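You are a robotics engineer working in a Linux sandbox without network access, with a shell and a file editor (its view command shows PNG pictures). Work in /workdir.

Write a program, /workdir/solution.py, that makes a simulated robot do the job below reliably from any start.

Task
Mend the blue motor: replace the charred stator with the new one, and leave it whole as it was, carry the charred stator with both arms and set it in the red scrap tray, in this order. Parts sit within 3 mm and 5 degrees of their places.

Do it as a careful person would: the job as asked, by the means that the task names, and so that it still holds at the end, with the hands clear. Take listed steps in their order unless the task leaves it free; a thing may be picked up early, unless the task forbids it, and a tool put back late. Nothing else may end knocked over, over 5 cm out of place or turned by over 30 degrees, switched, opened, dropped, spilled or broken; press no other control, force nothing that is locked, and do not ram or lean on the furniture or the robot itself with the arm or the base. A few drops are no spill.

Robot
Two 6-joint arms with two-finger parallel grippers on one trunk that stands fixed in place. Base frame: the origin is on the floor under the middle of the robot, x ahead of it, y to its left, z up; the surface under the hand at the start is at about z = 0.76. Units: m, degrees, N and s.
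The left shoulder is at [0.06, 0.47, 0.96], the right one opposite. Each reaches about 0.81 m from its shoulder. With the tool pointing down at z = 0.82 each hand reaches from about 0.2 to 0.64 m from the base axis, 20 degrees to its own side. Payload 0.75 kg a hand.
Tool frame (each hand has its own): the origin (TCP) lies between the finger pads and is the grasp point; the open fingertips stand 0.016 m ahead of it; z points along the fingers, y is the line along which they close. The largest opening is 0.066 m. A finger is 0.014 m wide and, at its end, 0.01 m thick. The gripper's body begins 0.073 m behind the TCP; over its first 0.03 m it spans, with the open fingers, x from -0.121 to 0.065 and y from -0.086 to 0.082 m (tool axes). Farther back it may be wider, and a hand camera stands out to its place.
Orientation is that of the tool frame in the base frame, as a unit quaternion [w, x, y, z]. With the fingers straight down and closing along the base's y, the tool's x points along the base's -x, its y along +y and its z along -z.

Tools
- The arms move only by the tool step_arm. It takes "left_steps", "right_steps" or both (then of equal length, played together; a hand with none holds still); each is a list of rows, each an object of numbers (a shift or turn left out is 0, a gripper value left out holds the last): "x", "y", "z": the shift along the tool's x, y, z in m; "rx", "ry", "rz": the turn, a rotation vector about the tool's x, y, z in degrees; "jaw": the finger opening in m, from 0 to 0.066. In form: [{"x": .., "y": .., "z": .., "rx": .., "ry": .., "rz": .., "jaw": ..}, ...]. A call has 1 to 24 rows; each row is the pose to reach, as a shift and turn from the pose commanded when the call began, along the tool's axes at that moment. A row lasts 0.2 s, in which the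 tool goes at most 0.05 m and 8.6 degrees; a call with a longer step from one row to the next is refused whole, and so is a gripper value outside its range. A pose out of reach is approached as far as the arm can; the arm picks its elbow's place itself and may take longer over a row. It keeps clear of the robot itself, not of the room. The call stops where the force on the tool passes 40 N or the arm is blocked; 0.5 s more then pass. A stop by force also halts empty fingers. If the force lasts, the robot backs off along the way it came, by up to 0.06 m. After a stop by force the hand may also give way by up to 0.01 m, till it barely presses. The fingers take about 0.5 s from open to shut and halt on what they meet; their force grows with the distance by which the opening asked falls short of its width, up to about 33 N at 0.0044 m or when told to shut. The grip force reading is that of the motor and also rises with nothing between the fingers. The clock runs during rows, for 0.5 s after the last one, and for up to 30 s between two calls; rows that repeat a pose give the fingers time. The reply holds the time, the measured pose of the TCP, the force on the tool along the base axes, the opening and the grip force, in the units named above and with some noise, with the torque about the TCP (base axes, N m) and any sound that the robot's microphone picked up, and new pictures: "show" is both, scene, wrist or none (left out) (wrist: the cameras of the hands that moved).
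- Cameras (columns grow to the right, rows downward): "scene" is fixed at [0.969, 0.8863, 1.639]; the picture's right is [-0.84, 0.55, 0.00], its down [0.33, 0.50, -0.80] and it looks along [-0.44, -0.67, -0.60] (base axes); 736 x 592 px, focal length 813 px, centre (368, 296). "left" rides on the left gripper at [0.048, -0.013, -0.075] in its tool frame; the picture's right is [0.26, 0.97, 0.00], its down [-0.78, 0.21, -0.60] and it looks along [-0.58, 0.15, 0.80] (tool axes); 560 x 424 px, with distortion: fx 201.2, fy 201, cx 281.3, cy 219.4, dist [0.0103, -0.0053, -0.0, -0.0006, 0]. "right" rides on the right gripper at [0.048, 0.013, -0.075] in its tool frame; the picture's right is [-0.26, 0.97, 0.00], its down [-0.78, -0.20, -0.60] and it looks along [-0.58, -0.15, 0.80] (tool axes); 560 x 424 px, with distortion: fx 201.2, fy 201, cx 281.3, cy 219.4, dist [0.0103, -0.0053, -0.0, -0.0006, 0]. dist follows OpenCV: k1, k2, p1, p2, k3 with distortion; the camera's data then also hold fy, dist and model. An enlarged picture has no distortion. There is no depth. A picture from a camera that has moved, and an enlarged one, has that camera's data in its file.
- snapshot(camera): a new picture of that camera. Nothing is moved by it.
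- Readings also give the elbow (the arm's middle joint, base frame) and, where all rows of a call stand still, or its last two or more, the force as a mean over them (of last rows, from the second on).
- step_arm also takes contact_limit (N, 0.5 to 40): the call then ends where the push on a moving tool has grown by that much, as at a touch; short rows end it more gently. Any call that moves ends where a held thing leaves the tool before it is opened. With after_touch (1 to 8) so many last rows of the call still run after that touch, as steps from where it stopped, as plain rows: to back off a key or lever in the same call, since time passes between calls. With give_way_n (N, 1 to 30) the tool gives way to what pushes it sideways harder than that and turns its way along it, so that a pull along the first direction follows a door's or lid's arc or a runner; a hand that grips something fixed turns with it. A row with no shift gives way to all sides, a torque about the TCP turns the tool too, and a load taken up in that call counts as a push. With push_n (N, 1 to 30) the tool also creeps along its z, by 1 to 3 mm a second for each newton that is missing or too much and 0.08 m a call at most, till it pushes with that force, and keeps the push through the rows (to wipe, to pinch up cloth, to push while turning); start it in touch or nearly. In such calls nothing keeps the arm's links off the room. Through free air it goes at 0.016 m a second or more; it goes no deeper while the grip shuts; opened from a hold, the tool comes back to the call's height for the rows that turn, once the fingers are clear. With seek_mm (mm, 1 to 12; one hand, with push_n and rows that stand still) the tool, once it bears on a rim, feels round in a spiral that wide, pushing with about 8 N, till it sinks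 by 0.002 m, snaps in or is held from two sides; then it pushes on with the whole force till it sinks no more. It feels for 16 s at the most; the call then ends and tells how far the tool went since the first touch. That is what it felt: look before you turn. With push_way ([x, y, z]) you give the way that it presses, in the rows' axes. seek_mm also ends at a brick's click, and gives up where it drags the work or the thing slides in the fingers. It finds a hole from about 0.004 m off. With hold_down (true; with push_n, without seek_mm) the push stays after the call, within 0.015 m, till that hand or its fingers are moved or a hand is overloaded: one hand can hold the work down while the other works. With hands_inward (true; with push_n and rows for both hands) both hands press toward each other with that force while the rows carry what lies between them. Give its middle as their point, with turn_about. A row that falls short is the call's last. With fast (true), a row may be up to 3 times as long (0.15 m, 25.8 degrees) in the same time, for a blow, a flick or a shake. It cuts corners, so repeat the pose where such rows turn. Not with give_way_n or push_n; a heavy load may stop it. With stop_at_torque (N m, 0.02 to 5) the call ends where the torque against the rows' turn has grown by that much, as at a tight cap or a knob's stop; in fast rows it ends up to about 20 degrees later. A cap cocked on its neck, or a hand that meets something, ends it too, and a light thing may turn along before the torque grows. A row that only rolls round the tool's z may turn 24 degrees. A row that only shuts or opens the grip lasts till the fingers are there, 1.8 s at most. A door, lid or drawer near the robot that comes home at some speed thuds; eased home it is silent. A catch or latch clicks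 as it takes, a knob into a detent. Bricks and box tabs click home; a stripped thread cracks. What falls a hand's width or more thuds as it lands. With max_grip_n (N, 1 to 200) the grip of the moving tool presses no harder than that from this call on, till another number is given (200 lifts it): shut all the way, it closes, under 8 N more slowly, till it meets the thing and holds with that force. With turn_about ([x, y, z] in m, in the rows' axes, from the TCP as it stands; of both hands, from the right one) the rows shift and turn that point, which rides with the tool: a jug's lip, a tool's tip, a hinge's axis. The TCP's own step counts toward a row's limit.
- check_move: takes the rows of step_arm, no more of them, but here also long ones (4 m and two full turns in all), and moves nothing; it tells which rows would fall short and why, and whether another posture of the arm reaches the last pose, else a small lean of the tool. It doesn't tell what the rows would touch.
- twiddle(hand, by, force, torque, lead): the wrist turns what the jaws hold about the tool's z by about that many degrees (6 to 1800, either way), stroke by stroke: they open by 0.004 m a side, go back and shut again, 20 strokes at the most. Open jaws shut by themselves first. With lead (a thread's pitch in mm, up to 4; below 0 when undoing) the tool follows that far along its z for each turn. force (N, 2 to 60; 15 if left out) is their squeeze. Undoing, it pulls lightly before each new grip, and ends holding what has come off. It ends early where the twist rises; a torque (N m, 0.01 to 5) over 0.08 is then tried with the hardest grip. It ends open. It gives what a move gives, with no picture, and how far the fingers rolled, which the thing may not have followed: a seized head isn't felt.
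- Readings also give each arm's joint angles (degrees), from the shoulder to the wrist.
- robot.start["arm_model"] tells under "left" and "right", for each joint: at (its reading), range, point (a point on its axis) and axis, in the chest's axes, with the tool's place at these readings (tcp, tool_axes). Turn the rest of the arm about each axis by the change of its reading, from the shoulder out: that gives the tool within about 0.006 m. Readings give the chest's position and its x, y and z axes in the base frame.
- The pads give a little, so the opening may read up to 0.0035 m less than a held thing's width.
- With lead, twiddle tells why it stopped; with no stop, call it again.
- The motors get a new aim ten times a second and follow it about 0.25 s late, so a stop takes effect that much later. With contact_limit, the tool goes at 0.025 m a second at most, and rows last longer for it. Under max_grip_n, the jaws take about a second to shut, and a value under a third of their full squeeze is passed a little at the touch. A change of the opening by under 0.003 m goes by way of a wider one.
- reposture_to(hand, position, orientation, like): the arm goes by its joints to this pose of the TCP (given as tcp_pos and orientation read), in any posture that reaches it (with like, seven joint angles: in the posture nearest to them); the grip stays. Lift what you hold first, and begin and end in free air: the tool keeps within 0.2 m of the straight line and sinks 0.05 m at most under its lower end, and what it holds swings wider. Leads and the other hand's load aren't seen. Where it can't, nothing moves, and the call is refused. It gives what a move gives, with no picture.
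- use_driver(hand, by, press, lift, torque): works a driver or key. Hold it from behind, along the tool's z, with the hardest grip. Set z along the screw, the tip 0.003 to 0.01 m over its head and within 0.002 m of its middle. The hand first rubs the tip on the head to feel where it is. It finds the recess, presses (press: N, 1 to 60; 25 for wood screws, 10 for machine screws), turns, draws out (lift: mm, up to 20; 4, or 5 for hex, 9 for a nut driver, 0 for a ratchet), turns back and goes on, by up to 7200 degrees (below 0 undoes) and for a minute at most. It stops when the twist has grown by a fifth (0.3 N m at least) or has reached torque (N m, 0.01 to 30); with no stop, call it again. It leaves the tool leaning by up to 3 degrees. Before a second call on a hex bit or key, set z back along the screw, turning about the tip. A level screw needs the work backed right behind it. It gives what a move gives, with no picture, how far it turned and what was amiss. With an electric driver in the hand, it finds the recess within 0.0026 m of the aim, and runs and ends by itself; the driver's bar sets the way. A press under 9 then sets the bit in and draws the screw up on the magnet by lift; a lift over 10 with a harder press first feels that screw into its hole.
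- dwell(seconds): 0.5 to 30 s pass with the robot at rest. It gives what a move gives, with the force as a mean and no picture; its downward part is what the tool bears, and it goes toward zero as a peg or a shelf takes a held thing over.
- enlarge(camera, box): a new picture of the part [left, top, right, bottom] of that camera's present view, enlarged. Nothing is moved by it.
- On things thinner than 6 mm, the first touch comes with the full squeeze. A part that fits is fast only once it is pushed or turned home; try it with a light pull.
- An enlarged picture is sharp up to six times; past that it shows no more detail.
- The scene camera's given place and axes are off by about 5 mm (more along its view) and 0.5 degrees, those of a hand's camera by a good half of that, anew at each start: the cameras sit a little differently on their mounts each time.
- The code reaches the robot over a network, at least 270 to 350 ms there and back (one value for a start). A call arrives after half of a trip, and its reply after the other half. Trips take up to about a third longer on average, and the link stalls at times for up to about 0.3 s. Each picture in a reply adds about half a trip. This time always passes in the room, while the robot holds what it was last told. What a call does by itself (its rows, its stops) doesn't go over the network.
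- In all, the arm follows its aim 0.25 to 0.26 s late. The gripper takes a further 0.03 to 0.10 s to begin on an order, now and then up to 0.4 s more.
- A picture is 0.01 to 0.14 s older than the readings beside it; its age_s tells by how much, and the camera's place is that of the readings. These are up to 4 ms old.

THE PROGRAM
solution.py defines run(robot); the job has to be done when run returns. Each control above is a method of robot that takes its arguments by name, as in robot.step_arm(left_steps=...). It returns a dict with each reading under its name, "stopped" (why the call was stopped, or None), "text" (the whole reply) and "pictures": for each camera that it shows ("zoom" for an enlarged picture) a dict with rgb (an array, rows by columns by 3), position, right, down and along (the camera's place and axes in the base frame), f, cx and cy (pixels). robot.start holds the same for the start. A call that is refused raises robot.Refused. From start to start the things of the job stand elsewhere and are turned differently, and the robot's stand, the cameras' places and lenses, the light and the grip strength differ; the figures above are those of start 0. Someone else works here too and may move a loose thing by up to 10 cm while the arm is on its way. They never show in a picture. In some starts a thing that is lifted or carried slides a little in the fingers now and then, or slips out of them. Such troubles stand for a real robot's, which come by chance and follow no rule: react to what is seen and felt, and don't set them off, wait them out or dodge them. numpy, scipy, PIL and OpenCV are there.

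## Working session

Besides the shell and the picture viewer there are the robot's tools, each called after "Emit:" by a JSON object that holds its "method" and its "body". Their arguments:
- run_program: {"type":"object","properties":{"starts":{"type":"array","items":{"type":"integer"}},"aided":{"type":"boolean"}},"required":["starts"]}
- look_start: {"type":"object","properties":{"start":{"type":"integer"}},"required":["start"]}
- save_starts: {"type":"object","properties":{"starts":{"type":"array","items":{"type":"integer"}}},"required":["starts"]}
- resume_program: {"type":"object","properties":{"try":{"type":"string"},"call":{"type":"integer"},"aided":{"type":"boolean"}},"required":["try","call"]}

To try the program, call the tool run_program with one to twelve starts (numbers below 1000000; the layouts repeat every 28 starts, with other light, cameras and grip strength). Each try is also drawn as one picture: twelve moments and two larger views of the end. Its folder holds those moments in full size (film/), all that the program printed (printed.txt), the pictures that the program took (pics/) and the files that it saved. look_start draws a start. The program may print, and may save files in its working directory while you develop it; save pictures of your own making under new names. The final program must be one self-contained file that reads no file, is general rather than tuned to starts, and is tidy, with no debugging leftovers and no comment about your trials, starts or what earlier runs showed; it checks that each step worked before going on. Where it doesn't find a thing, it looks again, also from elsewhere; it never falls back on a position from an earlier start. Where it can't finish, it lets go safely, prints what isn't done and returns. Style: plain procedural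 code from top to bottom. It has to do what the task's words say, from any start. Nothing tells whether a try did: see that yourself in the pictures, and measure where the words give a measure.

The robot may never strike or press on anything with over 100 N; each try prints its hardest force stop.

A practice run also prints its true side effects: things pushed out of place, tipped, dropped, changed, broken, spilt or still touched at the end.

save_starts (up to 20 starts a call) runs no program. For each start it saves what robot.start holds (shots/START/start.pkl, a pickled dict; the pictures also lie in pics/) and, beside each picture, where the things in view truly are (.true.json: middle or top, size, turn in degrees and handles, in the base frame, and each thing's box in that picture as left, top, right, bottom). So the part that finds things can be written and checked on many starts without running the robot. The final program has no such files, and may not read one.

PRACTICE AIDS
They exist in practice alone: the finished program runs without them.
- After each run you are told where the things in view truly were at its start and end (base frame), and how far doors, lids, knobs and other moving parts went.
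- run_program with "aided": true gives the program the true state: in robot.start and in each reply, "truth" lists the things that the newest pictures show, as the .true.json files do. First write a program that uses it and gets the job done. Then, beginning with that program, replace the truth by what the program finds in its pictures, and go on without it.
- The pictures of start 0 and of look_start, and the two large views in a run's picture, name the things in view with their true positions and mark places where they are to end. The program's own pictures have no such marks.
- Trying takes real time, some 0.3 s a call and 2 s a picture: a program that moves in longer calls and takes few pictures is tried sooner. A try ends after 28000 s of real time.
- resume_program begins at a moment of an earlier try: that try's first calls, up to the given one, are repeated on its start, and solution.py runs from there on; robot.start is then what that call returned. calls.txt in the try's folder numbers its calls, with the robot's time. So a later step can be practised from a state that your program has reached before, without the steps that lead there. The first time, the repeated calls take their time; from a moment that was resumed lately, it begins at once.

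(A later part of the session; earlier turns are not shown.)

```bash
cd /workdir; sed -n 420,860p solution.py
```

```text
             for out, up, lean in falls for way in range(0, 360, 20)]
    return sorted(poses, key=blueness)[-6:]


def bench_edge(view):
    """The x of the bench's near edge: the longest line between the pale bench and the darker floor."""
    x, y = np.meshgrid(np.arange(0.28, 0.56, 0.002), np.arange(-0.5, 0.35, 0.01), indexing="ij")
    best = (0, None)
    for slope in np.arange(-0.04, 0.041, 0.005):
        uv = project(view, np.stack([x + slope * y, y, np.full(x.shape, BENCH)], -1))
        tone, seen = sample(view["tone"], uv).min(-1), sample(view["clear"], uv) > 0.99
        step = (np.clip(tone[4:] - tone[:-4], 0, 0.1) * tone[4:] ** 3 * seen[4:] * seen[:-4]).sum(1)
        step = np.convolve(step, [1, 2, 1], "same")
        best = max(best, (step.max(), x[step.argmax() + 2, 0]))
    return best[1]


# ---------------------------------------------------------------- the hands' own fingers in their cameras

def finger_edges(opening):
    """The fingers' outer edges as seen from the hand's camera, in the tool frame."""
    lines = []
    for side in (-1, 1):
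        def at(x, y, z):
            return (x + 0.0034, side * (opening / 2 + y), z - 0.0006)
        lines += [(at(-0.0051, 0, 0.016), at(0.0051, 0, 0.016), 3),
                  (at(-0.0051, 0, 0.016), at(-0.0152, 0.0027, -0.014), 1),
                  (at(0.0051, 0.0017, 0.016), at(0.0114, 0.014, -0.014), 1)]
    return dict(circles=[], walls=[], solid=[], lines=lines, paint=[], pitch=0.0015)


def hide_fingers(view, tool, opening):
    """Marks the part of a hand camera's picture that its own fingers fill."""
    for side in (-1, 1):
        corners = np.array([(-0.0065, -0.001, 0.0175), (0.0065, -0.001, 0.0175), (0.0065, 0.003, 0.0175),
                            (0.013, 0.016, -0.014), (0.016, 0.034, -0.032), (0.012, 0.042, -0.046),
                            (-0.036, 0.005, -0.075), (0.012, 0.004, -0.075), (0, 0.04, -0.075)])
        corners[:, 1] = side * (corners[:, 1] + opening / 2)
        corners[:, 0] += 0.0034
        hull = cv2.convexHull(np.clip(project(view, placed(tool, corners)), -3000, 3000).astype(np.int32))
        cv2.fillConvexPoly(view["clear"], hull, 0)


# ---------------------------------------------------------------- the robot

SHOULDER = {"left": np.array([0.06, 0.47, 0.96]), "right": np.array([0.06, -0.47, 0.96])}
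BOTH = ("left", "right")
OPEN = 0.066
CRUISE = 1.02   # the height at which an empty hand clears every part
now = {}        # the robot's newest readings
aim = {}        # by hand: the pose last commanded
fingers = {}    # by hand: the sightings of its own fingers in its camera, each an offset and a merit
slant = {}      # by hand: the rotation, in its own axes, from its orientation as read to its true one
places = {}     # by name: the pose in which a thing was last seen or left
homes = {}      # by name: the pose in which a thing stood before it was first touched
world = {}      # the bench's edge, the scene camera's data, the load, the step's round and the like


def require(condition, trouble):
    if not condition:
        raise RuntimeError(trouble)


def note(reply):
    """Keeps a reply's readings. The cover pops as it comes off, and snaps as it goes home."""
    now.update(reply)
    for sound in re.findall("pop|snap", " ".join(re.findall("heard:.*", reply["text"]))):
        world["loose"] = sound == "pop"
    return reply


def tool(hand):
    w, x, y, z = now[hand + "_orientation"]
    return np.array(now[hand + "_tcp_pos"]), Rotation.from_quat([x, y, z, w]).as_matrix()


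def true_tool(hand):
    return tool(hand)[0], tool(hand)[1] @ slant[hand]


def opening(hand):
    return now[hand + "_opening"]


def middle(hands):
    return np.mean([tool(hand)[0] for hand in hands], 0)


def sag(hands):
    """How far the hands hang under their commands: the more they bear, the farther."""
    return np.mean([aim[hand][0][2] - tool(hand)[0][2] for hand in hands])


def pointing(yaw, pitch):
    """Fingers pitched forward from straight down, toward the heading yaw, closing level."""
    return about_z(yaw) @ spin([0, -np.radians(pitch), 0]) @ np.diag([-1.0, 1.0, -1.0])


def outward(hand, point):
    return unit(flat(point - SHOULDER[hand]))


def bearing(hand, point):
    return heading(point - SHOULDER[hand])


def facing(hand, point, pitch):
    """A hand's pose at a point, pitched in its arm's plane."""
    return point, pointing(bearing(hand, point), pitch)


def arm_shape(hand, pose):
    """How far the wrist is from the shoulder, and how much it is bent down, for a hand's pose."""
    wrist = pose[0] - 0.2 * pose[1][:, 2] - SHOULDER[hand]
    span = np.linalg.norm(wrist)
    forearm = 90 + np.degrees(np.arcsin(wrist[2] / span) - np.arccos(min(span / 0.606, 1)))
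    return span, forearm - angle_between(pose[1][:, 2], -UP)


def easy_pitch(hand, point, least=5):
    """The steepest pitch with which the arm reaches a point without stretching out, short of a straight wrist."""
    for pitch in range(least, 62):
        span, bend = arm_shape(hand, facing(hand, point, pitch))
        if span < 0.555 or bend < 13:
            break
    return pitch


def grip_pitch(hand, point, level):
    """The pitch for gripping a shaft at a point: nearly level, the wrist clearly bent up, or else clearly bent down."""
    pitches, bend = (range(76, 85, 2), -8) if level else (range(2, 63, 3), 10.5)
    bends = np.array([arm_shape(hand, facing(hand, at_height(point, 0.89), pitch))[1] for pitch in pitches])
    return np.interp(-bend, -bends, pitches)


def wrist_angles(hand, pose):
    """Pitch (below zero), lean out of the arm's plane, and roll of a hand's pose."""
    return Rotation.from_matrix(facing(hand, pose[0], 0)[1].T @ pose[1]).as_euler("YXZ", degrees=True)


def wrist_pose(hand, point, angles):
    return point, facing(hand, point, 0)[1] @ Rotation.from_euler("YXZ", angles, degrees=True).as_matrix()


def in_plane(hand, point, turn):
    """A hand pitched well forward is yawed into its arm's plane: a nearly straight wrist can't lean out of it."""
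    yaw = wrap(bearing(hand, point) - heading(turn[:, 2]))
    return point, about_z(yaw) @ turn if turn[2, 2] > -0.87 and abs(yaw) < 14 else turn


def command(robot, targets, speed, jaw=None, **options):
    """Sends the hands together to commanded poses, at so many m a row; tells why they stopped short."""
    ends, count = {}, 1
    for hand, target in targets.items():
        ends[hand] = a, b = wrist_angles(hand, aim[hand]), wrist_angles(hand, target)
        turn = np.linalg.norm(b - a) + 1.2 * angle_between(outward(hand, target[0]), outward(hand, aim[hand][0]))
        count = int(np.ceil(max(count, np.linalg.norm(target[0] - aim[hand][0]) / speed, turn / 6.3)))
    steps, paths = {}, {}
    for hand, (a, b) in ends.items():
        start, way = aim[hand][0], targets[hand][0] - aim[hand][0]
        paths[hand] = [wrist_pose(hand, start + part * way, a + part * (b - a))
                       for part in np.arange(min(count, 24) + 1) / count]
        steps[hand + "_steps"] = rows = []
        for pose in paths[hand][1:]:
            by, turn = compose(inverse(aim[hand]), pose)
            rows.append(dict(zip(("x", "y", "z", "rx", "ry", "rz"),
                                 np.r_[by, Rotation.from_matrix(turn).as_rotvec(degrees=True)].tolist())))
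        if jaw is not None:
            rows[0]["jaw"] = jaw
    reply = note(robot.step_arm(**steps, **options))
    short = re.search(r"(\w+) hand out of reach.*?row (\d+)", reply["text"])
    for hand, path in paths.items():
        aim[hand] = tool(hand) if reply["stopped"] else path[int(short[2]) - (short[1] == hand) if short else -1]
    if reply["stopped"] or short or count <= 24:
        return reply["stopped"] or (short and short[0])
    return command(robot, targets, speed, **options)


def move(robot, goals, speed=0.025, **options):
    """Takes the hands to true poses, allowing for how they trail their commands."""
    targets = {}
    for hand, (point, turn) in goals.items():
        here, present = true_tool(hand)
        targets[hand] = in_plane(hand, aim[hand][0] + point - here, turn @ present.T @ aim[hand][1])
    return command(robot, targets, speed, **options)


def settle(robot, goals, tolerance=0.002, speed=0.012, jaw=None):
    """Takes the hands through free air to true poses, and makes up for what they fall short."""
    for _ in range(5):
        move(robot, goals, speed, jaw=jaw)
        require(not now["stopped"], f"a hand met something ({now['stopped']})")
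        jaw, miss = None, max(np.linalg.norm(tool(hand)[0] - goals[hand][0]) for hand in goals)
        if miss < tolerance:
            return
    require(miss < tolerance + 0.007, "a hand doesn't get to its place")


def shift(robot, hands, by, speed=0.004):
    """Shifts the hands' commands by a vector."""
    return command(robot, {hand: in_plane(hand, aim[hand][0] + by, aim[hand][1]) for hand in hands}, speed)


def jaws(robot, hands, width):
    """Opens or shuts the fingers. A stop by force halts them, so the order is then given again."""
    for _ in range(3):
        command(robot, {hand: aim[hand] for hand in hands}, 1, width)
        if not now["stopped"]:
            break


def relax(robot, hands):
    """Takes the strain out of the arms, so that the hands neither push nor pull."""
    command(robot, {hand: in_plane(hand, tool(hand)[0] + UP * 0.005, tool(hand)[1]) for hand in hands}, 0.01)


def travel(robot, hand, pose):
    """Takes an empty hand up, and then across to a place over a pose."""
    point, turn = true_tool(hand)
    if point[2] < CRUISE - 0.04:
        point = flat(point) + UP * CRUISE
        pitch = angle_between(turn[:, 2], -UP)
        if pitch < easy_pitch(hand, point):
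            turn = spin(turn[:, 1] * np.radians(pitch - easy_pitch(hand, point))) @ turn
        move(robot, {hand: (point, turn)}, 0.02)
        require(tool(hand)[0][2] > CRUISE - 0.06, "a hand doesn't come up")
    point, turn = in_plane(hand, flat(pose[0]) + UP * max(pose[0][2], CRUISE), pose[1] @ slant[hand].T)
    like = list(now[hand + "_joint angles"][:4]) + [0, float(arm_shape(hand, (point, turn))[1]), 0]
    try:
        note(robot.reposture_to(hand=hand, position=point.tolist(), like=like,
                                orientation=np.roll(Rotation.from_matrix(turn).as_quat(), 1).tolist()))
        aim[hand] = tool(hand) if now["stopped"] else (point, turn)
    except robot.Refused:
        command(robot, {hand: (point, turn)}, 0.02)
        require(np.linalg.norm(tool(hand)[0] - point) < 0.04, "a hand doesn't get to its place")
    require(not now["stopped"], f"a hand met something ({now['stopped']})")


def blocks_view(hand):
    """Whether the scene camera looks at the bench over an arm's shoulder."""
    x, y, _ = world["camera"]["position"] - SHOULDER[hand]
    return x < 0.35 and y * np.sign(SHOULDER[hand][1]) > -0.6


def stand_by(robot):
    """Takes both hands to their own sides, clear of the things and of the scene camera's view."""
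    for hand in sorted(BOTH, key=lambda hand: -tool(hand)[0][2]):
        ahead, out = (0.2, 0.28) if blocks_view(hand) else (0.28, -0.1175)
        pose = facing(hand, SHOULDER[hand] + [ahead, out * np.sign(SHOULDER[hand][1]), 0.09], 10)
        if np.linalg.norm(tool(hand)[0] - pose[0]) > 0.04:
            travel(robot, hand, pose)


# ---------------------------------------------------------------- looking

SHAPES = {"motor": MOTOR, "cover": COVER, "housing": HOUSING, "new stator": STATOR, "charred stator": STATOR,
          "rest": REST, "tray": TRAY}


def upright(point, yaw=0.0):
    return point, about_z(yaw)


def at_height(point, height):
    return flat(point) + UP * height


def gap(a, b):
    return np.linalg.norm(flat(a - b))


def yaw_of(pose):
    return heading(pose[1][:, 0])


def lean_of(pose):
    return angle_between(pose[1][:, 2], UP)


def on_axis(pose, height):
    return pose[0] + height * pose[1][:, 2]


def levelled(pose, axis, pivot):
    """A pose swung about a pivot until its axis is the given one."""
    turn = swing(pose[1][:, 2], axis)
    return pivot + turn @ (pose[0] - pivot), turn @ pose[1]


def merit_of(sighting):
    return sighting[1]


def has_corners(name):
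    return "blocks" in SHAPES[name]


def others(name, point):
    """The things that may hide a part, as they stand to it when it is at a point."""
    return [(SHAPES[other], (pose[0] - point, pose[1])) for other, pose in places.items() if other != name]


def is_seated(name):
    """Whether a part was last seen standing in the middle of the housing."""
    return (SHAPES[name] is STATOR and "housing" in places and lean_of(places[name]) < 2
            and gap(places[name][0], places["housing"][0]) < 0.0025)


def scene_view(robot, point=None, half=0.14):
    """The scene camera's picture, or an enlarged one around a point, placed as the hands found it."""
    if point is None:
        picture = note(robot.snapshot(camera="scene"))["pictures"]["scene"]
    else:
        camera, point = world["camera"], point - world["offset"]
        size = camera["f"] * half / ((point - camera["position"]) @ camera["along"]) * np.array([1, 0.8])
        corner = np.clip(project(camera, point) - size, 0, world["corner"] - 2 * size)
        box = [int(x) for x in np.r_[corner, corner + 2 * size]]
        picture = note(robot.enlarge(camera="scene", box=box))["pictures"]["zoom"]
    return prepare(dict(picture, position=picture["position"] + world["offset"]))


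def locate(view, name, guess, lean, aim=0, held=False):
    """A part's pose in a picture and its merit. It is at the height of the guess, unless it hangs in the fingers."""
    shape, hiding = SHAPES[name], others(name, guess[0])
    pose, merit = fit(view, shape, guess, doubt(view, guess, 0.012, 0.008, lean, aim, 14 * has_corners(name)), hiding)
    turn, clear = 0, 0
    if name == "new stator":
        turn, clear = turn_by_leads(view, pose, hiding)
    elif name in ("motor", "cover", "housing"):
        turn, clear = turn_by_holes(view, shape, pose, hiding)
    if aim:
        pose = levelled(pose, UP, view["position"])
    height = np.clip(guess[0][2], pose[0][2] - 0.002, pose[0][2]) if held else guess[0][2]
    ray = on_axis(pose, 0.04) - view["position"]
    point = pose[0] + ray * (height - pose[0][2]) / ray[2]
    return (point, pose[1] @ about_z(turn * (clear > 1.3))), merit


def look_at(robot, name, guess):
    """A part's pose near a guess, upright unless the scene camera plainly shows it leaning, and its merit."""
    view = scene_view(robot, guess[0] + UP * 0.04, 0.2 if name == "tray" else 0.15)
    pose, merit = locate(view, name, guess, 0.2)
    if SHAPES[name] is STATOR and merit < 0.95:
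        leaning, better = locate(view, name, guess, 5 if merit > 0.55 else 10)
        if lean_of(leaning) > 3 and better > merit + 0.03:
            return leaning, better
    return pose, merit


def fallen_cover(view, aim):
    """The pose and merit of a cover that has fallen on the open motor."""
    falls = likely_falls(view, places["housing"][0])
    return max((fit(view, COVER, fall, doubt(view, fall, 0.015, 0.012, 8, aim)) for fall in falls), key=merit_of)


def scene_sightings(robot, name, height):
    """Poses and merits of a part: where it was last, and then wherever the scene camera shows its colours."""
    yaw = yaw_of(places[name]) if name in places else -90
    if name in places:
        yield look_at(robot, name, upright(at_height(places[name][0], height), yaw))
    if name == "cover":
        yield look_at(robot, name, upright(at_height(places["housing"][0], ON_MOTOR), yaw))
    for turn in (0, 30) if has_corners(name) else (0,):
        for guess in likely_places(scene_view(robot), SHAPES[name], height):
            yield look_at(robot, name, upright(guess, yaw + turn))
    if name == "cover":
        yield fallen_cover(scene_view(robot, places["housing"][0] + UP * 0.08, 0.24), 0)


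def hand_sightings(robot, name, height):
    """Poses and merits of a part, as each hand's camera shows it from high over its half of the bench."""
    for hand, point in (("right", np.array([0.44, -0.22, 1.11])), ("left", np.array([0.44, 0.17, 1.11]))):
        pose = facing(hand, point, easy_pitch(hand, point))
        travel(robot, hand, pose)
        settle(robot, {hand: pose}, 0.02, 0.02, OPEN)
        view = hand_view(robot, hand)
        stand_by(robot)
        if name == "cover":
            yield fallen_cover(view, 2)
        for guess in likely_places(view, SHAPES[name], height):
            if gap(guess, point) < 0.27:
                yield locate(view, name, upright(guess, -90), 0.2, 3)


def best_of(name, sightings, best=(None, 0)):
    """The first plain sighting of a part, or else the best one, passing over those of its twin."""
    twins = [pose[0] for other, pose in places.items() if other != name and SHAPES[other] is SHAPES[name]]
    for pose, merit in sightings:
        if merit > best[1] and all(gap(pose[0], twin) > 0.06 for twin in twins):
            best = pose, merit
        if best[1] > 0.93:
            break
    return best


def find(robot, name, height):
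    """The pose of a part that stands at a height; the cover may also have fallen on the motor."""
    best = best_of(name, scene_sightings(robot, name, height))
    if best[1] < (0.93 if name == "cover" else 0.72):
        best = best_of(name, hand_sightings(robot, name, height), best)
    require(best[1] > 0.72, f"the {name} isn't seen")
    places[name] = best[0]
    return best[0]


def confirm(robot, name, hands):
    """Looks once more at a part that the hands have just gripped, as someone may have moved it meanwhile."""
    pose, merit = locate(scene_view(robot, places[name][0] + UP * 0.04), name, places[name], 0.2)
    if merit > 0.72:
        places[name] = pose
    require(gap(middle(hands), on_axis(places[name], 0.1)) < 0.03, f"the {name} has been moved")
    return places[name]


def finger_offset(hand, view):
    """How far a hand's fingers lie from where its camera's data put them, by the pictures that show them best."""
    point, turn = tool(hand)
    pose, merit = fit(view, finger_edges(opening(hand)), (point, turn), np.diag([0.003] * 3 + [1e-4] * 3) ** 2)
    fingers[hand].append(((pose[0] - point) @ turn, merit))
    best = max(map(merit_of, fingers[hand]))
    return np.median([offset for offset, merit in fingers[hand] if merit > best - 0.08], 0)


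def replaced(view, seen, true):
    """A picture with its camera so placed that a thing seen in one pose stands in another."""
    by, turn = compose(true, inverse(seen))
    axes = {axis: turn @ view[axis] for axis in ("right", "down", "along")}
    return dict(view, position=by + turn @ view["position"], **axes)


def hand_view(robot, hand):
    """A new picture from a hand's camera, placed by its own fingers and the hand's true orientation."""
    view = prepare(note(robot.snapshot(camera=hand))["pictures"][hand])
    view = replaced(view, compose(tool(hand), upright(finger_offset(hand, view))), true_tool(hand))
    hide_fingers(view, true_tool(hand), opening(hand))
    return view


def sight(robot, hand, name, guess, rough=False):
    """Where a standing part is for this hand; the way its axis shows corrects the hand's slant."""
    view = hand_view(robot, hand)
```

```bash
cd /workdir; sed -n 860,1260p solution.py
```

```text
    view = hand_view(robot, hand)
    shift, rise, turn = (0.02, 0.008, 3) if rough else (0.005, 0.004, 1.5)
    askew = np.sin(np.radians(lean_of(guess)))
    cover = doubt(view, guess, shift, rise + shift * askew, 0.3 + 2 * turn * askew, turn, 4 * has_corners(name))
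    shape, hiding = SHAPES[name], others(name, places[name][0])
    if is_seated(name):
        shape, hiding = SEATED, [other for other in hiding if other[0] is not HOUSING]
    pose, merit = fit(view, shape, guess, cover, hiding)
    require(merit > 0.58, f"the {hand} hand doesn't see the {name}")
    slant[hand] = tool(hand)[1].T @ swing(pose[1][:, 2], guess[1][:, 2]) @ true_tool(hand)[1]
    pose = levelled(pose, guess[1][:, 2], tool(hand)[0])
    require(gap(pose[0], places[name][0]) < 0.045, f"the {name} has been moved")
    return pose


# ---------------------------------------------------------------- gripping and dragging

HIGH_GRIP, LOW_GRIP = 0.127, 0.086      # where the hands hold a stator's shaft, over its foot


def shaft_pose(hand, stator, height, level, back=0.0):
    """A hand's pose for gripping a shaft from the side, or that far back from it."""
    point = on_axis(stator, height) + back * (0.4 * UP - outward(hand, stator[0]))
    turn = facing(hand, point, grip_pitch(hand, point, level))[1]
    return point - 0.002 * turn[:, 0], turn


def wider():
    """How much farther off a step's first look is taken in this round, so that a new try has a new view."""
    return 0.02 * (world["round"] % 3)


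def holds_shaft(hand):
    """The shaft is 0.015 thick; it keeps the fingers farther apart where it leans."""
    return 0.012 < opening(hand) < 0.024


def near_shaft(robot, name, grips, backs):
    """Brings the hands close to a stator; tells where each sees it. grips: by hand, (height, level)."""
    seen = {hand: places[name] for hand in grips}
    for hand in grips:
        travel(robot, hand, shaft_pose(hand, seen[hand], *grips[hand], 0.13 + wider()))
    for back in [0.12 + wider()] + backs:
        settle(robot, {hand: shaft_pose(hand, seen[hand], *grips[hand], back) for hand in grips}, 0.02, 0.02, 0.04)
        seen = {hand: sight(robot, hand, name, seen[hand], back > 0.1) for hand in grips}
    return seen


def grip_shaft(robot, name, grips):
    """Grips a stator's shaft where the hands see it; they also tell if it stands on something unforeseen."""
    seen = near_shaft(robot, name, grips, [0.05, 0.02])
    foot = np.mean([pose[0] for pose in seen.values()], 0)
    if abs(foot[2] - places[name][0][2]) > 0.014:
        places[name] = foot, places[name][1]
    settle(robot, {hand: shaft_pose(hand, seen[hand], *grips[hand]) for hand in grips}, 0.0025)
    jaws(robot, grips, 0)
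    require(all(holds_shaft(hand) for hand in grips), "the fingers missed the shaft")


def leave_shaft(robot, hands):
    relax(robot, hands)
    jaws(robot, hands, 0.04)
    world["load"] = None
    move(robot, {hand: (tool(hand)[0] + UP * 0.035 - 0.07 * outward(hand, tool(hand)[0]), true_tool(hand)[1])
                 for hand in hands}, 0.012)


def touch_down(robot, hand, point, press=0.008):
    """Lowers a hand over a point until it bears on what is under it."""
    for _ in range(10):
        before = tool(hand)[0]
        shift(robot, [hand], 0.8 * flat(point - before) - UP * 0.006)
        if tool(hand)[0][2] > before[2] - 0.002 and sag([hand]) < -press:
            return
    require(False, "the fingers find nothing to bear on")


def lies_firm(cover):
    """Whether the cover lies level, on the bench or on the housing."""
    return lean_of(cover) < 3 and min(abs(cover[0][2] - BENCH), abs(cover[0][2] - ON_MOTOR)) < 0.003


def hover_over(robot, name, heights, pitch, yaw):
    """Brings the right hand down on a round part, by these heights over its foot; tells where it sees the part.

    Pitch and yaw are the hand's to the part's own axis. At a leaning part it comes in along its fingers.
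    """
    hand, seen = "right", places[name]
    for height in heights:
        first = height == heights[0]
        height += wider() * first
        if lean_of(seen) > 3:
            turn = swing(UP, seen[1][:, 2]) @ pointing(yaw, pitch)
            pose = on_axis(seen, 0.04) - (height - 0.04) * turn[:, 2], turn
        else:
            point = on_axis(seen, height)
            pose = point, pointing(yaw, pitch)
            if first:
                pose = facing(hand, point, max(pitch, easy_pitch(hand, point, 0)))
        if first:
            travel(robot, hand, pose)
        settle(robot, {hand: pose}, 0.02, 0.02, OPEN)
        seen = sight(robot, hand, name, seen, first)
    return seen


def hub_pitch(cover):
    """The least pitch to a leaning cover's axis with which the right arm gets to its hub and can lift it."""
    for pitch in range(5, 70, 5):
        turn = swing(UP, cover[1][:, 2]) @ facing("right", cover[0], pitch)[1]
        points = on_axis(cover, 0.045) + [-0.16 * turn[:, 2], 0.1 * UP]
        if all(arm_shape("right", (point, turn))[0] < 0.58 for point in points):
            break
    return pitch


def grip_hub(robot, name, pitch, yaw):
    """Grips the cover's hub with the right hand, as deep as its dome allows, across the nearest of its twelve flats."""
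    hand, firm = "right", lies_firm(places[name])
    if firm:
        yaw += wrap(yaw_of(places[name]) + 15 + 10 * (world["round"] // 3) - yaw, 30)
    seen = hover_over(robot, name, (0.2, 0.14, 0.075), pitch, yaw)
    turn = swing(UP, seen[1][:, 2]) @ pointing(yaw, pitch)
    point = on_axis(seen, 0.036) - 0.011 * turn[:, 2] - 0.0034 * turn[:, 0]
    settle(robot, {hand: (point + 0.006 * seen[1][:, 2], turn)}, jaw=0.056)
    if firm:
        touch_down(robot, hand, point, 0.005)
    else:
        settle(robot, {hand: (point, turn)}, 0.0025, 0.004)
    jaws(robot, [hand], 0)
    require(0.04 < opening(hand) < 0.05, "the fingers missed the cover's hub")


def slide(robot, hand, by, twist=0.0, tolerance=0.0035):
    """Drags what a hand holds over the bench, and then takes the sideways strain out of the arm."""
    goal, turn = tool(hand)[0] + by, about_z(twist) @ true_tool(hand)[1]
    for gain in (1.0, 0.7, 0.7, 0.8, 1.0, 1.0, 1.0):
        miss = flat(goal - tool(hand)[0])
        if np.linalg.norm(miss) < tolerance or miss @ by < 0:
            break
        stopped = move(robot, {hand: (tool(hand)[0] + gain * miss, turn)}, 0.004)
        if stopped:
            break
    shift(robot, [hand], flat(tool(hand)[0] - aim[hand][0]), 0.01)


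def drag_tray(robot, by, twist=0.0):
    """Pinches the tray's left wall, where the pull passes through its middle, and drags it."""
    hand, tray, ahead = "left", places["tray"], np.clip(0.1 * by[0] / (by[1] + 1e-9), -0.03, 0.06)

    def pinch_pose(height, back=0.0):
        turn = about_z(wrap(yaw_of(tray), 90))
        return tray[0] + turn @ [ahead - back, 0.0985 - back / 4, height], turn @ pointing(0, 24)

    travel(robot, hand, pinch_pose(0.2, 0.13))
    for height, back in ((0.2, 0.13), (0.11, 0.05)):
        settle(robot, {hand: pinch_pose(height, back)}, 0.02, 0.02, 0.034)
        tray = sight(robot, hand, "tray", tray, height == 0.2)
    homes.setdefault("tray", places["tray"])
    settle(robot, {hand: pinch_pose(0.065)}, 0.003, 0.02)
    settle(robot, {hand: pinch_pose(0.031)}, 0.003, 0.008)
    jaws(robot, [hand], 0)
    require(0.0012 < opening(hand) < 0.007, "the fingers missed the tray's wall")
    lever = flat(tool(hand)[0] - tray[0])
    slide(robot, hand, by + about_z(twist) @ lever - lever, twist, 0.006)
    jaws(robot, [hand], 0.02)
    places["tray"] = upright(places["tray"][0] + by, yaw_of(places["tray"]) + twist)


def drag_empty_rest(robot, by):
    """Sets the shut fingertips in the rest's hole and drags it."""
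    rest = places["rest"]
    hand = min(BOTH, key=lambda hand: max(gap(point, SHOULDER[hand]) for point in (rest[0], rest[0] + by)))
    pitch = max(easy_pitch(hand, point + UP * 0.04) for point in (rest[0], rest[0] + by))
    for height, back in ((0.16, 0.09), (0.09, 0.03)):
        point = rest[0] + UP * height - back * outward(hand, rest[0])
        pose = facing(hand, point, min(pitch, grip_pitch(hand, point, False)))
        if height == 0.16:
            travel(robot, hand, pose)
        settle(robot, {hand: pose}, 0.02, 0.02, OPEN)
        rest = sight(robot, hand, "rest", rest, height == 0.16)
    turn = facing(hand, rest[0], pitch)[1]
    point = rest[0] + UP * 0.03 - 0.012 * turn[:, 2] - 0.0034 * turn[:, 0]
    settle(robot, {hand: (point + UP * 0.012, turn)}, 0.003, jaw=0.0)
    touch_down(robot, hand, point, 0.002)
    shift(robot, [hand], UP * (0.006 - sag([hand])))
    slide(robot, hand, by, 0, 0.008)
    places["rest"] = upright(places["rest"][0] + by, yaw_of(places["rest"]))


# ---------------------------------------------------------------- carrying
# A load is a dict: its name, its hands, the upper one of them, their offset from its foot and the least opening that
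# holds it; for a stator the hands' wrist angles and how far apart they are, for the cover the hand's turn.

def carried(load):
    """Where the foot of a load is."""
    return middle(load["hands"]) - load["offset"]


def stretch(load):
    """How far out the arms that hold a load are, taken together."""
    return sum(gap(carried(load), SHOULDER[hand]) for hand in load["hands"])


def apart():
    """How much higher the left hand is than the right one."""
    return tool("left")[0][2] - tool("right")[0][2]


def even_out(robot, load):
    """Shares a stator's weight between the hands. Where one of them has slid up the shaft, the load hangs lower."""
    slid, uneven = apart() - load["apart"], sag(["left"]) - sag(["right"])
    if abs(slid) > 0.007:
        load["apart"] += slid
        load["offset"][2] += abs(slid) / 2
    if abs(uneven) > 0.01 and not now["stopped"]:
        command(robot, {hand: (aim[hand][0] + UP * uneven * share, aim[hand][1])
                        for hand, share in zip(BOTH, (-0.5, 0.5))}, 0.004)


def regrip(robot, load, hand, holder, before):
    """A hand that has lost the shaft takes it again, beside the one that still holds it."""
    jaws(robot, [hand], 0.04)
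    shift(robot, [holder], UP * (0.03 - sag([holder])), 0.006)
    point = tool(holder)[0] + before[hand] - before[holder]
    grip = at_height(point, min(point[2], tool(holder)[0][2] + 0.037))
    back = 0.03 * (0.4 * UP * (hand == load["upper"]) - outward(hand, grip))
    for place, tolerance in ((grip + back, 0.02), (grip, 0.003)):
        settle(robot, {hand: wrist_pose(hand, place, load[hand])}, tolerance, 0.008, 0.04)
    jaws(robot, [hand], 0)
    require(holds_shaft(hand), "the fingers missed the shaft")
    load["offset"] += (tool(hand)[0] - point) / 2
    load["apart"] = apart()
    shift(robot, [hand], UP * (0.03 - sag([hand])), 0.006)


def glide(robot, load, by, speed=0.003):
    """Shifts a load. A cover keeps its turn; round a shaft the hands follow their arms."""
    goals, before = {}, {hand: tool(hand)[0] for hand in load["hands"]}
    for hand, point in before.items():
        if "turn" not in load and np.linalg.norm(by[:2]) > 0.015:
            level = hand != load["upper"]
            load[hand][0] += grip_pitch(hand, point, level) - grip_pitch(hand, point + by, level)
        goals[hand] = (point + by, load["turn"]) if "turn" in load else wrist_pose(hand, point + by, load[hand])
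    stopped = move(robot, goals, speed)
    holders = [hand for hand in goals if opening(hand) > load["width"]]
    places[load["name"]] = upright(carried(load), yaw_of(places[load["name"]]))
    require(holders, f"the {load['name']} slipped out of the fingers")
    require("out of reach" not in str(stopped), f"the arms don't reach that far with the {load['name']}")
    for hand in set(goals) - set(holders):
        regrip(robot, load, hand, holders[0], before)
        stopped = None
    if "apart" in load:
        even_out(robot, load)
    return stopped


def take_stator(robot, name, upper):
    """Grips a stator's shaft with both hands, one over the other, and stands it upright if it leans."""
    stator = places[name]
    if gap(stator[0], SHOULDER[upper]) > 0.765:
        upper = min(BOTH, key=lambda hand: gap(stator[0], SHOULDER[hand]))
    grips = {upper: (HIGH_GRIP, False), "left" if upper == "right" else "right": (LOW_GRIP, True)}
    grip_shaft(robot, name, grips)
    stator = confirm(robot, name, BOTH)
    if lean_of(stator) > 2:
        move(robot, {hand: (tool(hand)[0] - flat(stator[1][:, 2]) * (grips[hand][0] - 0.028), true_tool(hand)[1])
                     for hand in BOTH}, 0.003)
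    foot = at_height(on_axis(stator, 0.028), stator[0][2])
    world["load"] = dict({hand: wrist_angles(hand, true_tool(hand)) for hand in BOTH},
                         name=name, hands=BOTH, upper=upper, offset=middle(BOTH) - foot, width=0.011, apart=apart())
    return world["load"]


def take_cover(robot, name, pitch, yaw):
    grip_hub(robot, name, pitch, yaw)
    offset = tool("right")[0] - confirm(robot, name, ["right"])[0] if lies_firm(places[name]) else UP * 0.047
    world["load"] = dict(name=name, hands=["right"], upper="right", offset=offset, width=0.038,
                         turn=true_tool("right")[1])
    return world["load"]


def leave_cover(robot):
    relax(robot, ["right"])
    jaws(robot, ["right"], 0.06)
    world["load"] = None


def hoist(robot, load, height):
    """Lifts by short steps. Far out the shoulders can't lift a stator, so the elbows do, on a slant away from them."""
    start, far = carried(load), stretch(load) > 1.29
    for _ in range(16):
        foot = carried(load)
        if foot[2] > height - 0.003:
            return
        rise = min(height - foot[2] + 0.002, 0.048 - sag(load["hands"]), 0.022 if "turn" not in load else 0.05)
        drift = flat(start - foot) + outward(load["upper"], start) * 0.5 * far * (foot[2] + 0.012 - start[2])
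        glide(robot, load, UP * rise + 0.7 * drift, 0.004)
    require(False, f"the {load['name']} doesn't come up")


def carry(robot, load, target, tolerance=0.003, stride=0.035, speed=0.003):
    """Takes a load level to a place. Far out it sinks if both arms fold, so the upper hand's arm keeps opening."""
    for _ in range(16):
        hoist(robot, load, target[2] - 0.004)
        miss, away = target - carried(load), outward(load["upper"], carried(load))
        distance = np.linalg.norm(miss[:2])
        if distance < tolerance:
            return
        by = flat(miss) * min(1, stride / distance)
        if stretch(load) > 1.36 and distance > 0.05 and gap(carried(load), SHOULDER[load["upper"]]) < 0.77:
            by += away * max(0, 0.003 - by @ away)
        glide(robot, load, by + UP * np.clip(miss[2], -0.004, 0.003), speed)
    require(distance < 0.01, f"the {load['name']} doesn't get to its place")


def lower(robot, load, target, stride=0.025, press=0.006, stop=False):
    """Lowers a load over a place until it stands on something, or stops there; tells how far over it the foot is."""
    for _ in range(30):
        before = carried(load)
        if stop and before[2] < target[2] + 0.002:
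            break
        step = np.clip(before[2] - target[2] - 0.003, 0.006, stride)
        if glide(robot, load, 0.7 * flat(target - before) - UP * step):
            break
        if carried(load)[2] > before[2] - 0.002 and sag(load["hands"]) < -press:
            break
    return carried(load)[2] - target[2]


# ---------------------------------------------------------------- the job
# Each step looks first and returns True if its work is done; else it works, and is called again to check.


def spot(name, height=BENCH):
    """A working place. Both arms can lift a stator only close to the bench's edge, midway between them."""
    ahead, left = dict(motor=([0.05, 0.045, 0.035], [-0.15, -0.135, -0.125]),
                       rest=([0.165, 0.15, 0.14], [-0.005, 0.012, 0.022]),
                       cover=([0.11, 0.11, 0.11], [-0.38, -0.37, -0.36]),
                       aside=([0.04, 0.035, 0.025], [0.085, 0.105, 0.115]),
                       waiting=([0.035, 0.03, 0.025], [-0.02, -0.02, -0.035]),
                       back=([0.195, 0.19, 0.18], [-0.005, -0.02, -0.065]),
                       tray=([0.07, 0.06, 0.045], [0.185, 0.175, 0.15]))[name]
    edge, edges = world["edge"], [0.388, 0.438, 0.488]
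    return np.array([edge + np.interp(edge, edges, ahead), np.interp(edge, edges, left), height])


def footing(point):
    """The height at which a stator's foot stands at a place."""
    for name, reach, height in (("housing", 0.05, IN_MOTOR), ("rest", 0.03, ON_REST), ("tray", 0.08, IN_TRAY)):
        if name in places and gap(point, places[name][0]) < reach:
            return height
    return BENCH


def find_stator(robot, name):
    if name == "new stator" and "rest" not in places:
        return find(robot, name, ON_REST)
    stator = find(robot, name, footing(places[name][0]))
    return stator if abs(stator[0][2] - footing(stator[0])) < 0.002 else find(robot, name, footing(stator[0]))


def slack():
    """A dragged thing moves by jerks, so each round of a step accepts it a little farther from its place."""
    return 0.002 * world["round"]


def get_bearings(robot):
    """Ties the scene camera to the hands by the new stator, which all three see, and finds the bench's edge."""
    before = find_stator(robot, "new stator")
    seen = near_shaft(robot, "new stator", {hand: (HIGH_GRIP, False) for hand in BOTH}, [0.05])
    stand_by(robot)
    stator = find_stator(robot, "new stator")
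    require(gap(stator[0], before[0]) < 0.004, "the new stator has moved")
    view = scene_view(robot, stator[0] + UP * 0.04)
    shown = fit(view, STATOR, stator, doubt(view, stator, 0.02, 0.015, 0.2, 0))[0][0]
    foot = at_height((seen["left"][0] + seen["right"][0]) / 2, ON_REST)
    require(np.linalg.norm(foot - shown) < 0.06, "the cameras disagree about the new stator")
    world["offset"] = world["offset"] + foot - shown
    places["new stator"] = foot, stator[1]
    world["edge"] = bench_edge(scene_view(robot))
    return True


def clear_tray(robot):
    """Drags the tray left of the place where the charred stator is set aside."""
    tray = find(robot, "tray", BENCH)
    least = spot("aside")[1] + 0.18 + 0.1 * abs(np.sin(np.radians(wrap(yaw_of(tray), 90))))
    if tray[0][1] > least - 0.006 - slack():
        return True
    drag_tray(robot, np.array([0, least + 0.006 - tray[0][1], 0]))


def push_rest_back(robot):
    """Drags the new stator, on its rest, behind the places where the motor and the charred stator will stand."""
    stator = find_stator(robot, "new stator")
    if gap(stator[0], spot("rest")) < 0.009 + slack():
        return True
    grip_shaft(robot, "new stator", {"left": (LOW_GRIP, False)})
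    homes.setdefault("rest", stator)
    slide(robot, "left", flat(spot("rest") - stator[0]))
```

```bash
cd /workdir; sed -n 1260,1660p solution.py
```

```text
    slide(robot, "left", flat(spot("rest") - stator[0]))
    leave_shaft(robot, ["left"])
    places["new stator"] = spot("rest", ON_REST), stator[1]


def pull_cover(robot, load, stator):
    """Pulls straight up until the cover pops off, and then draws it off the stator's shaft."""
    seat = carried(load)
    while carried(load)[2] < ON_MOTOR + 0.014 and not world["loose"]:
        seat = carried(load)
        require(sag(["right"]) < 0.06 and not shift(robot, ["right"], UP * 0.005), "the cover doesn't come off")
    require(world["loose"] or opening("right") > load["width"], "the fingers slid off the cover's hub")
    world["loose"] = True
    turn = places.pop("motor")[1]
    for name, height in (("housing", BENCH), (stator, IN_MOTOR), ("cover", ON_MOTOR)):
        places[name] = at_height(seat, height), turn
    load["name"] = "cover"
    for height in (0.03, 0.06, 0.1, 0.135):
        glide(robot, load, 0.6 * flat(seat - carried(load)) + UP * (ON_MOTOR + height - carried(load)[2]), 0.005)


def park_cover(robot, load):
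    hoist(robot, load, ON_MOTOR + 0.13)
    carry(robot, load, spot("cover", ON_MOTOR + 0.135), 0.01, 0.3, 0.01)
    glide(robot, load, spot("cover", BENCH + 0.04) - carried(load), 0.01)
    lower(robot, load, spot("cover"))
    leave_cover(robot)


def rescue_cover(robot):
    """Picks the cover up from where it has fallen, levels it and lays it aside."""
    cover, pitch = places["cover"], hub_pitch(places["cover"])
    load = take_cover(robot, "cover", pitch, bearing("right", cover[0]))
    glide(robot, load, 0.04 * unit(cover[1][:, 2] + UP))
    hoist(robot, load, ON_MOTOR + 0.12)
    load["turn"] = facing("right", carried(load), pitch)[1]
    glide(robot, load, UP * 0.02)
    hoist(robot, load, ON_MOTOR + 0.135)
    load["turn"] = facing("right", spot("cover"), pitch)[1]
    park_cover(robot, load)


def join_up(stator):
    """From here on the cover, the housing and the stator between them are one thing."""
    places["motor"] = places.pop("cover")
    world["holes"] = yaw_of(places.pop("housing"))
    del places[stator]


def find_cover(robot, stator):
    """The loose cover's pose, or None if it is on the housing, round that stator."""
    if "cover" in places:
        cover = find(robot, "cover", BENCH)
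        if not lies_firm(cover) or gap(cover[0], places["housing"][0]) > 0.03:
            return cover
        join_up(stator)


def open_motor(robot):
    """Drags the motor between the arms, pulls its cover off and lays that aside."""
    cover = find_cover(robot, "charred stator")
    if cover and lies_firm(cover) and gap(cover[0], spot("cover")) < 0.07:
        find(robot, "housing", BENCH)
        return True
    if cover:
        return rescue_cover(robot)
    motor = find(robot, "motor", ON_MOTOR)
    target = spot("motor", ON_MOTOR) + 0.5 * flat(places["new stator"][0] - spot("rest")) + [0.002, 0.005, 0]
    pitch = max(easy_pitch("right", motor[0] + UP * 0.05), easy_pitch("right", target + UP * 0.19))
    load = take_cover(robot, "motor", max(pitch, 10 if world["round"] % 2 else 22), bearing("right", target))
    homes.setdefault("motor", places["motor"])
    relax(robot, ["right"])
    slide(robot, "right", flat(target - carried(load)))
    pull_cover(robot, load, "charred stator")
    park_cover(robot, load)


def shift_charred(robot, target, upper, clearance):
    """Carries the charred stator with both hands from where it was just found to a place."""
    load = take_stator(robot, "charred stator", upper)
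    hoist(robot, load, clearance)
    carry(robot, load, at_height(target, clearance))
    lower(robot, load, target)
    leave_shaft(robot, BOTH)


def take_out_charred(robot):
    stator = find_stator(robot, "charred stator")
    if gap(stator[0], spot("aside")) < 0.02:
        return True
    shift_charred(robot, spot("aside"), "right", 0.82)


def feel_for_seat(robot, load):
    """Moves a stator that stands lightly on the rim of its seat round in a small circle, until it drops in."""
    rim, offset = carried(load)[2], np.zeros(3)
    for angle in range(0, 405, 45):
        shift(robot, BOTH, 0.008 * about_z(angle)[:, 0] - offset)
        offset = 0.008 * about_z(angle)[:, 0]
        if carried(load)[2] < rim - 0.0035:
            break
    shift(robot, BOTH, -0.6 * offset)
    return carried(load)[2] < rim - 0.003


def draw_near(robot, load):
    """Drags the rest, by the stator on it, as near as the housing and the charred stator allow."""
    start = carried(load)
    points = [start + [x, y, 0] for x in np.arange(-0.04, 0, 0.002) for y in (0, -0.005, 0.005, -0.01, 0.01)]
    target = next((point for point in points if gap(point, places["housing"][0]) > 0.163
                   and gap(point, places["charred stator"][0]) > 0.142), start)
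    for _ in range(4):
        if carried(load)[0] < target[0] + 0.004:
            break
        glide(robot, load, 0.7 * flat(target - carried(load)) + UP * (0.024 - sag(BOTH)))


def put_in_new(robot):
    """Sets the new stator on its seat at the bottom of the housing."""
    seat = at_height(find(robot, "housing", BENCH)[0], IN_MOTOR)
    stator = find_stator(robot, "new stator")
    if is_seated("new stator"):
        return True
    load = take_stator(robot, "new stator", "left")
    homes.setdefault("rest", stator)
    if "rest" not in places:
        draw_near(robot, load)
        places["rest"] = at_height(carried(load), BENCH), stator[1]
    clearance = 0.824 if gap(stator[0], seat) > 0.01 else 0.78
    hoist(robot, load, clearance)
    carry(robot, load, at_height(seat, clearance))
    for _ in range(2):
        if lower(robot, load, seat, 0.012, -0.011) < 0.0035 or not feel_for_seat(robot, load):
            break
    lower(robot, load, carried(load) - UP * 0.002, press=0.002)
    leave_shaft(robot, BOTH)


def seat_pose(view, stator):
    """The pose in which a hand's picture shows the new stator's seat: along the stator, turned like the housing."""
    stator = upright(stator[0], yaw_of(places["housing"]))
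    stator = fit(view, SEATED, stator, doubt(view, stator, 0.003, 0.003, 0.3, 1))[0]
    holes, clear = turn_by_holes(view, HOUSING, (on_axis(stator, BENCH - IN_MOTOR), stator[1]))
    require(clear > 1.5, "the housing's holes don't show")
    return stator[0], stator[1] @ about_z(holes)


def twist_to_holes(view, stator):
    """How far the new stator has to turn for its leads to lie to the housing's holes as the old one's did."""
    leads, clear = turn_by_leads(view, seat_pose(view, stator))
    require(clear > 0.7, "the stator's leads don't show")
    return np.clip(-leads, -60, 60)


def turn_new(robot):
    """Turns the new stator on its seat, by its shaft."""
    find(robot, "housing", BENCH)
    hand, stator = "right", find_stator(robot, "new stator")
    pitch, yaw = easy_pitch(hand, stator[0] + UP * 0.14, 0), bearing(hand, stator[0])
    stator = hover_over(robot, "new stator", [0.22], pitch, yaw)
    for _ in range(4):
        settle(robot, {hand: (stator[0] + UP * (0.19 + wider() / 2), pointing(yaw, pitch + 6))}, 0.02, 0.012, OPEN)
        stator = sight(robot, hand, "new stator", stator)
        twist = twist_to_holes(hand_view(robot, hand), stator)
        if abs(twist) < 2:
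            return True
        turn = pointing(yaw - twist / 2, pitch)
        settle(robot, {hand: (on_axis(stator, 0.16), turn)}, 0.004, jaw=0.04)
        settle(robot, {hand: (on_axis(stator, 0.132) - 0.002 * turn[:, 0], turn)})
        jaws(robot, [hand], 0)
        require(holds_shaft(hand), "the fingers missed the shaft")
        point, turn = true_tool(hand)
        for _ in range(2):
            move(robot, {hand: (point, about_z(twist) @ turn)})
        jaws(robot, [hand], 0.04)


def watch_motor(robot):
    """Posts the left hand to look across at the open motor; tells the seat's pose as it sees it, and as it is."""
    hand, seat = "left", (places["new stator"][0], places["housing"][1])
    point = on_axis(seat, 0.26 + wider() / 2) - 0.24 * outward(hand, seat[0])
    pose = facing(hand, point, max(easy_pitch(hand, point), 22))
    travel(robot, hand, pose)
    settle(robot, {hand: pose}, 0.02, 0.02, OPEN)
    stator = sight(robot, hand, "new stator", seat, True)
    return seat_pose(hand_view(robot, hand), stator), seat


def line_up_cover(robot, load, target, turn):
    """Levels the held cover, turns it like the housing and brings its hub over the shaft."""
    for _ in range(4):
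        foot, watch = carried(load), load["watch"]
        view = replaced(hand_view(robot, "left"), *watch) if watch else scene_view(robot, foot + UP * 0.02)
        cover, merit = locate(view, "cover", (foot, turn), 3, held=True)
        world["by hand"] = bool(watch) == (merit > 0.58)       # if this camera fails, the other one is next
        require(merit > 0.58, "the cover isn't seen in the hand")
        load["offset"] = middle(load["hands"]) - at_height(on_axis(cover, 0.038), cover[0][2])
        twist = yaw_of(cover) - heading(turn[:, 0])
        if gap(carried(load), target) < 0.002 and lean_of(cover) < 1.5 and abs(twist) < 1.7:
            return
        load["turn"] = upright(foot, heading(turn[:, 0]))[1] @ cover[1].T @ true_tool("right")[1]
        glide(robot, load, flat(target - carried(load)))


def thread_cover(robot, load, target, turn):
    """Lowers the cover down the shaft to just over a place; tells whether it got there without catching."""
    line_up_cover(robot, load, target, turn)
    return all(lower(robot, load, target + UP * height, stride, press, True) < 0.003
               for height, stride, press in ((0.086, 0.02, 0.002), (0.068, 0.006, 0.002), (0.022, 0.016, 0.008)))


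def put_cover_on(robot):
    """Sets the cover on, hole over hole, and presses it until it snaps home.

    If it catches, it tries lines nearer to the camera and farther from it: that is where a picture tells least.
    """
    hand, housing, cover = "right", find(robot, "housing", BENCH), places["cover"]
    target, twist = at_height(find_stator(robot, "new stator")[0], ON_MOTOR), wrap(yaw_of(housing) - yaw_of(cover), 120)
    pitch = max(easy_pitch(hand, cover[0] + UP * 0.05), easy_pitch(hand, target + UP * 0.19))
    watch = world["by hand"] and watch_motor(robot)
    load = take_cover(robot, "cover", pitch, bearing(hand, target) - twist)
    load["watch"] = watch
    hoist(robot, load, ON_MOTOR + 0.13)
    load["turn"], places["cover"] = about_z(twist) @ load["turn"], (carried(load), housing[1])
    carry(robot, load, target + UP * 0.13, 0.006, 0.3, 0.01)
    glide(robot, load, flat(target - carried(load)) + UP * (target[2] + 0.125 - carried(load)[2]))
    ray = unit(flat((tool("left")[0] if watch else world["camera"]["position"]) - target))
    for line in target + np.outer([0, -0.0025, 0.0025, -0.0045, 0.0045], ray):
        if thread_cover(robot, load, line, housing[1]):
            line = line - 0.001 * outward(hand, target)     # a pressing arm stretches
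            line_up_cover(robot, load, line, housing[1])
            lower(robot, load, line, 0.01, 0.016)
        shift(robot, [hand], UP * (0.012 * world["loose"] - sag([hand])))
        if not world["loose"]:
            leave_cover(robot)
            return join_up("new stator")
        if not 0.025 < carried(load)[2] - ON_MOTOR < 0.066:
            hoist(robot, load, carried(load)[2] + 0.012)
    world["by hand"] = not watch or blocks_view(hand)
    park_cover(robot, load)


def close_motor(robot):
    """Puts the cover on. Where that goes wrong, lays it aside again and checks the stator before the next try."""
    cover = find_cover(robot, "new stator")
    if not cover:
        motor = find(robot, "motor", ON_MOTOR)
        if not world["loose"] and abs(wrap(yaw_of(motor) - world["holes"], 120)) < 3.8 + 0.2 * world["round"]:
            return True
        pitch = max(easy_pitch("right", motor[0] + UP * 0.19), 16)
        load = take_cover(robot, "motor", pitch, bearing("right", motor[0]))
        pull_cover(robot, load, "new stator")
        park_cover(robot, load)
    elif lies_firm(cover):
        put_cover_on(robot)
    else:
        rescue_cover(robot)
    if "cover" in places:
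        for step in (put_in_new, turn_new):
            see_through(robot, step)


def motor_home(robot):
    """Drags the motor back to where it stood, short of the place where the charred stator is to wait."""
    motor, (home, turn) = find(robot, "motor", ON_MOTOR), homes["motor"]
    away = flat(home - spot("waiting"))
    home = home + unit(away) * np.clip(0.19 - np.linalg.norm(away), 0, 0.025)
    twist = wrap(heading(turn[:, 0]) - yaw_of(motor))
    if gap(motor[0], home) < 0.01 + slack() and abs(twist) < 10:
        return True
    pitch = max(easy_pitch("right", point + UP * 0.05) for point in (home, motor[0]))
    take_cover(robot, "motor", pitch, bearing("right", motor[0]))
    relax(robot, ["right"])
    slide(robot, "right", flat(home - motor[0]), twist)
    leave_cover(robot)
    places["motor"] = home, turn


def clear_rest(robot):
    """Drags the empty rest back from the place where the charred stator is to wait."""
    rest = find(robot, "rest", BENCH)
    room = np.linalg.norm(np.clip(abs((spot("waiting") - rest[0]) @ rest[1]) - 0.05, 0, 1)) - 0.067
    if room > 0.016 - slack() / 2:
        return True
    drag_empty_rest(robot, spot("back") - rest[0])


def make_way(robot):
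    """Carries the charred stator out of the way of the tray."""
    stator = find_stator(robot, "charred stator")
    if gap(stator[0], spot("waiting")) < 0.014 + slack() / 2 and lean_of(stator) < 3:
        return True
    shift_charred(robot, spot("waiting"), "left", 0.79)


def fetch_tray(robot):
    """Drags the tray to where both arms reach into it."""
    tray = find(robot, "tray", BENCH)
    if gap(tray[0], spot("tray")) < 0.012 + slack():
        return True
    drag_tray(robot, spot("tray") - tray[0], -wrap(yaw_of(tray), 90) * 0.7)


def scrap_charred(robot):
    """Carries the charred stator with both arms and sets it in the tray."""
    tray, stator = find(robot, "tray", BENCH), find_stator(robot, "charred stator")
    if gap(stator[0], tray[0]) < 0.045 and lean_of(stator) < 3:
        return True
    shift_charred(robot, at_height(tray[0], IN_TRAY) + tray[1] @ [0.02, -0.012, 0], "right", 0.815)


def tray_home(robot):
    tray = find(robot, "tray", BENCH)
    home = homes.get("tray", tray)
    twist = wrap(yaw_of(home) - yaw_of(tray), 90)
    if gap(tray[0], home[0]) < 0.02 + slack() and abs(twist) < 15:
        return True
    by = flat(home[0] - tray[0])
    drag_tray(robot, by, twist)
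    places["charred stator"] = places["charred stator"][0] + by, places["charred stator"][1]


def rest_home(robot):
    rest, home = find(robot, "rest", BENCH), homes["rest"]
    if gap(rest[0], home[0]) < 0.022 + slack():
        return True
    drag_empty_rest(robot, flat(home[0] - rest[0]))


JOB = [(get_bearings, "finding the new stator"), (clear_tray, "making room beside the tray"),
       (push_rest_back, "making room beside the new stator"), (open_motor, "opening the motor"),
       (take_out_charred, "taking the charred stator out"), (put_in_new, "seating the new stator"),
       (turn_new, "turning the new stator to its place"), (close_motor, "closing the motor"),
       (motor_home, "putting the motor back"), (clear_rest, "making room in front of the stator rest"),
       (make_way, "making way for the tray"), (fetch_tray, "fetching the tray"),
       (scrap_charred, "setting the charred stator in the tray"), (tray_home, "putting the tray back"),
       (rest_home, "putting the stator rest back")]


def let_go(robot):
    """Sets down what the hands still hold, opens them and draws them back."""
    load, world["load"] = world["load"], None
    if load and load["name"] == "cover" and opening("right") > load["width"] and "stuck" not in load:
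        world["load"] = dict(load, stuck=True)
        park_cover(robot, load)
    elif load and any(opening(hand) > load["width"] for hand in load["hands"]):
        if "stuck" in load:
            load["turn"] = in_plane("right", *true_tool("right"))[1]
        seats = [places[name][0] for name in ("housing", "rest") if name in places]
        place = next((seat for seat in seats if gap(seat, carried(load)) < 0.035), carried(load))
        lower(robot, dict(load, width=-1), at_height(place, BENCH), 0.012)
    low = [hand for hand in BOTH if tool(hand)[0][2] < CRUISE - 0.04]
    if low:
        relax(robot, low)
        for hand in low:
            jaws(robot, [hand], min(opening(hand) + 0.02, OPEN))
        move(robot, {hand: (tool(hand)[0] + UP * 0.03 - 0.06 * tool(hand)[1][:, 2], true_tool(hand)[1])
                     for hand in low}, 0.012)


def see_through(robot, step):
    """Repeats a step until it finds its work done; after a mishap it lets go and looks anew."""
    for number in range(8):
        world["round"] = number
        try:
            if world.pop("mishap", False):
                let_go(robot)
                slant.update(left=np.eye(3), right=np.eye(3))
            stand_by(robot)
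            if step(robot):
                return True
        except (RuntimeError, robot.Refused) as trouble:
            print(f"Trouble: {trouble}")
            world["mishap"] = True
    return False


def run(robot):
    scene = robot.start["pictures"]["scene"]
    world.update(camera={key: scene[key] for key in ("position", "right", "down", "along", "f", "cx", "cy")},
                 corner=np.array(scene["rgb"].shape[1::-1]), offset=np.zeros(3), load=None, loose=False)
    world["by hand"] = blocks_view("right")
    note(robot.start)
    for hand in BOTH:
        slant[hand], aim[hand], fingers[hand] = np.eye(3), tool(hand), [(np.zeros(3), 0.75)]
        finger_offset(hand, prepare(robot.start["pictures"][hand]))
    undone, halted = [], False
    for step, words in JOB:
        if halted or not see_through(robot, step):
            undone.append(words)
            halted = halted or step not in (turn_new, tray_home)
    try:
        let_go(robot)
        stand_by(robot)
    except (RuntimeError, robot.Refused) as trouble:
        undone.append(f"taking the hands clear ({trouble})")
    print(f"Not done: {', '.join(undone)}." if undone else "The motor is mended and the charred stator is in the tray.")
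```

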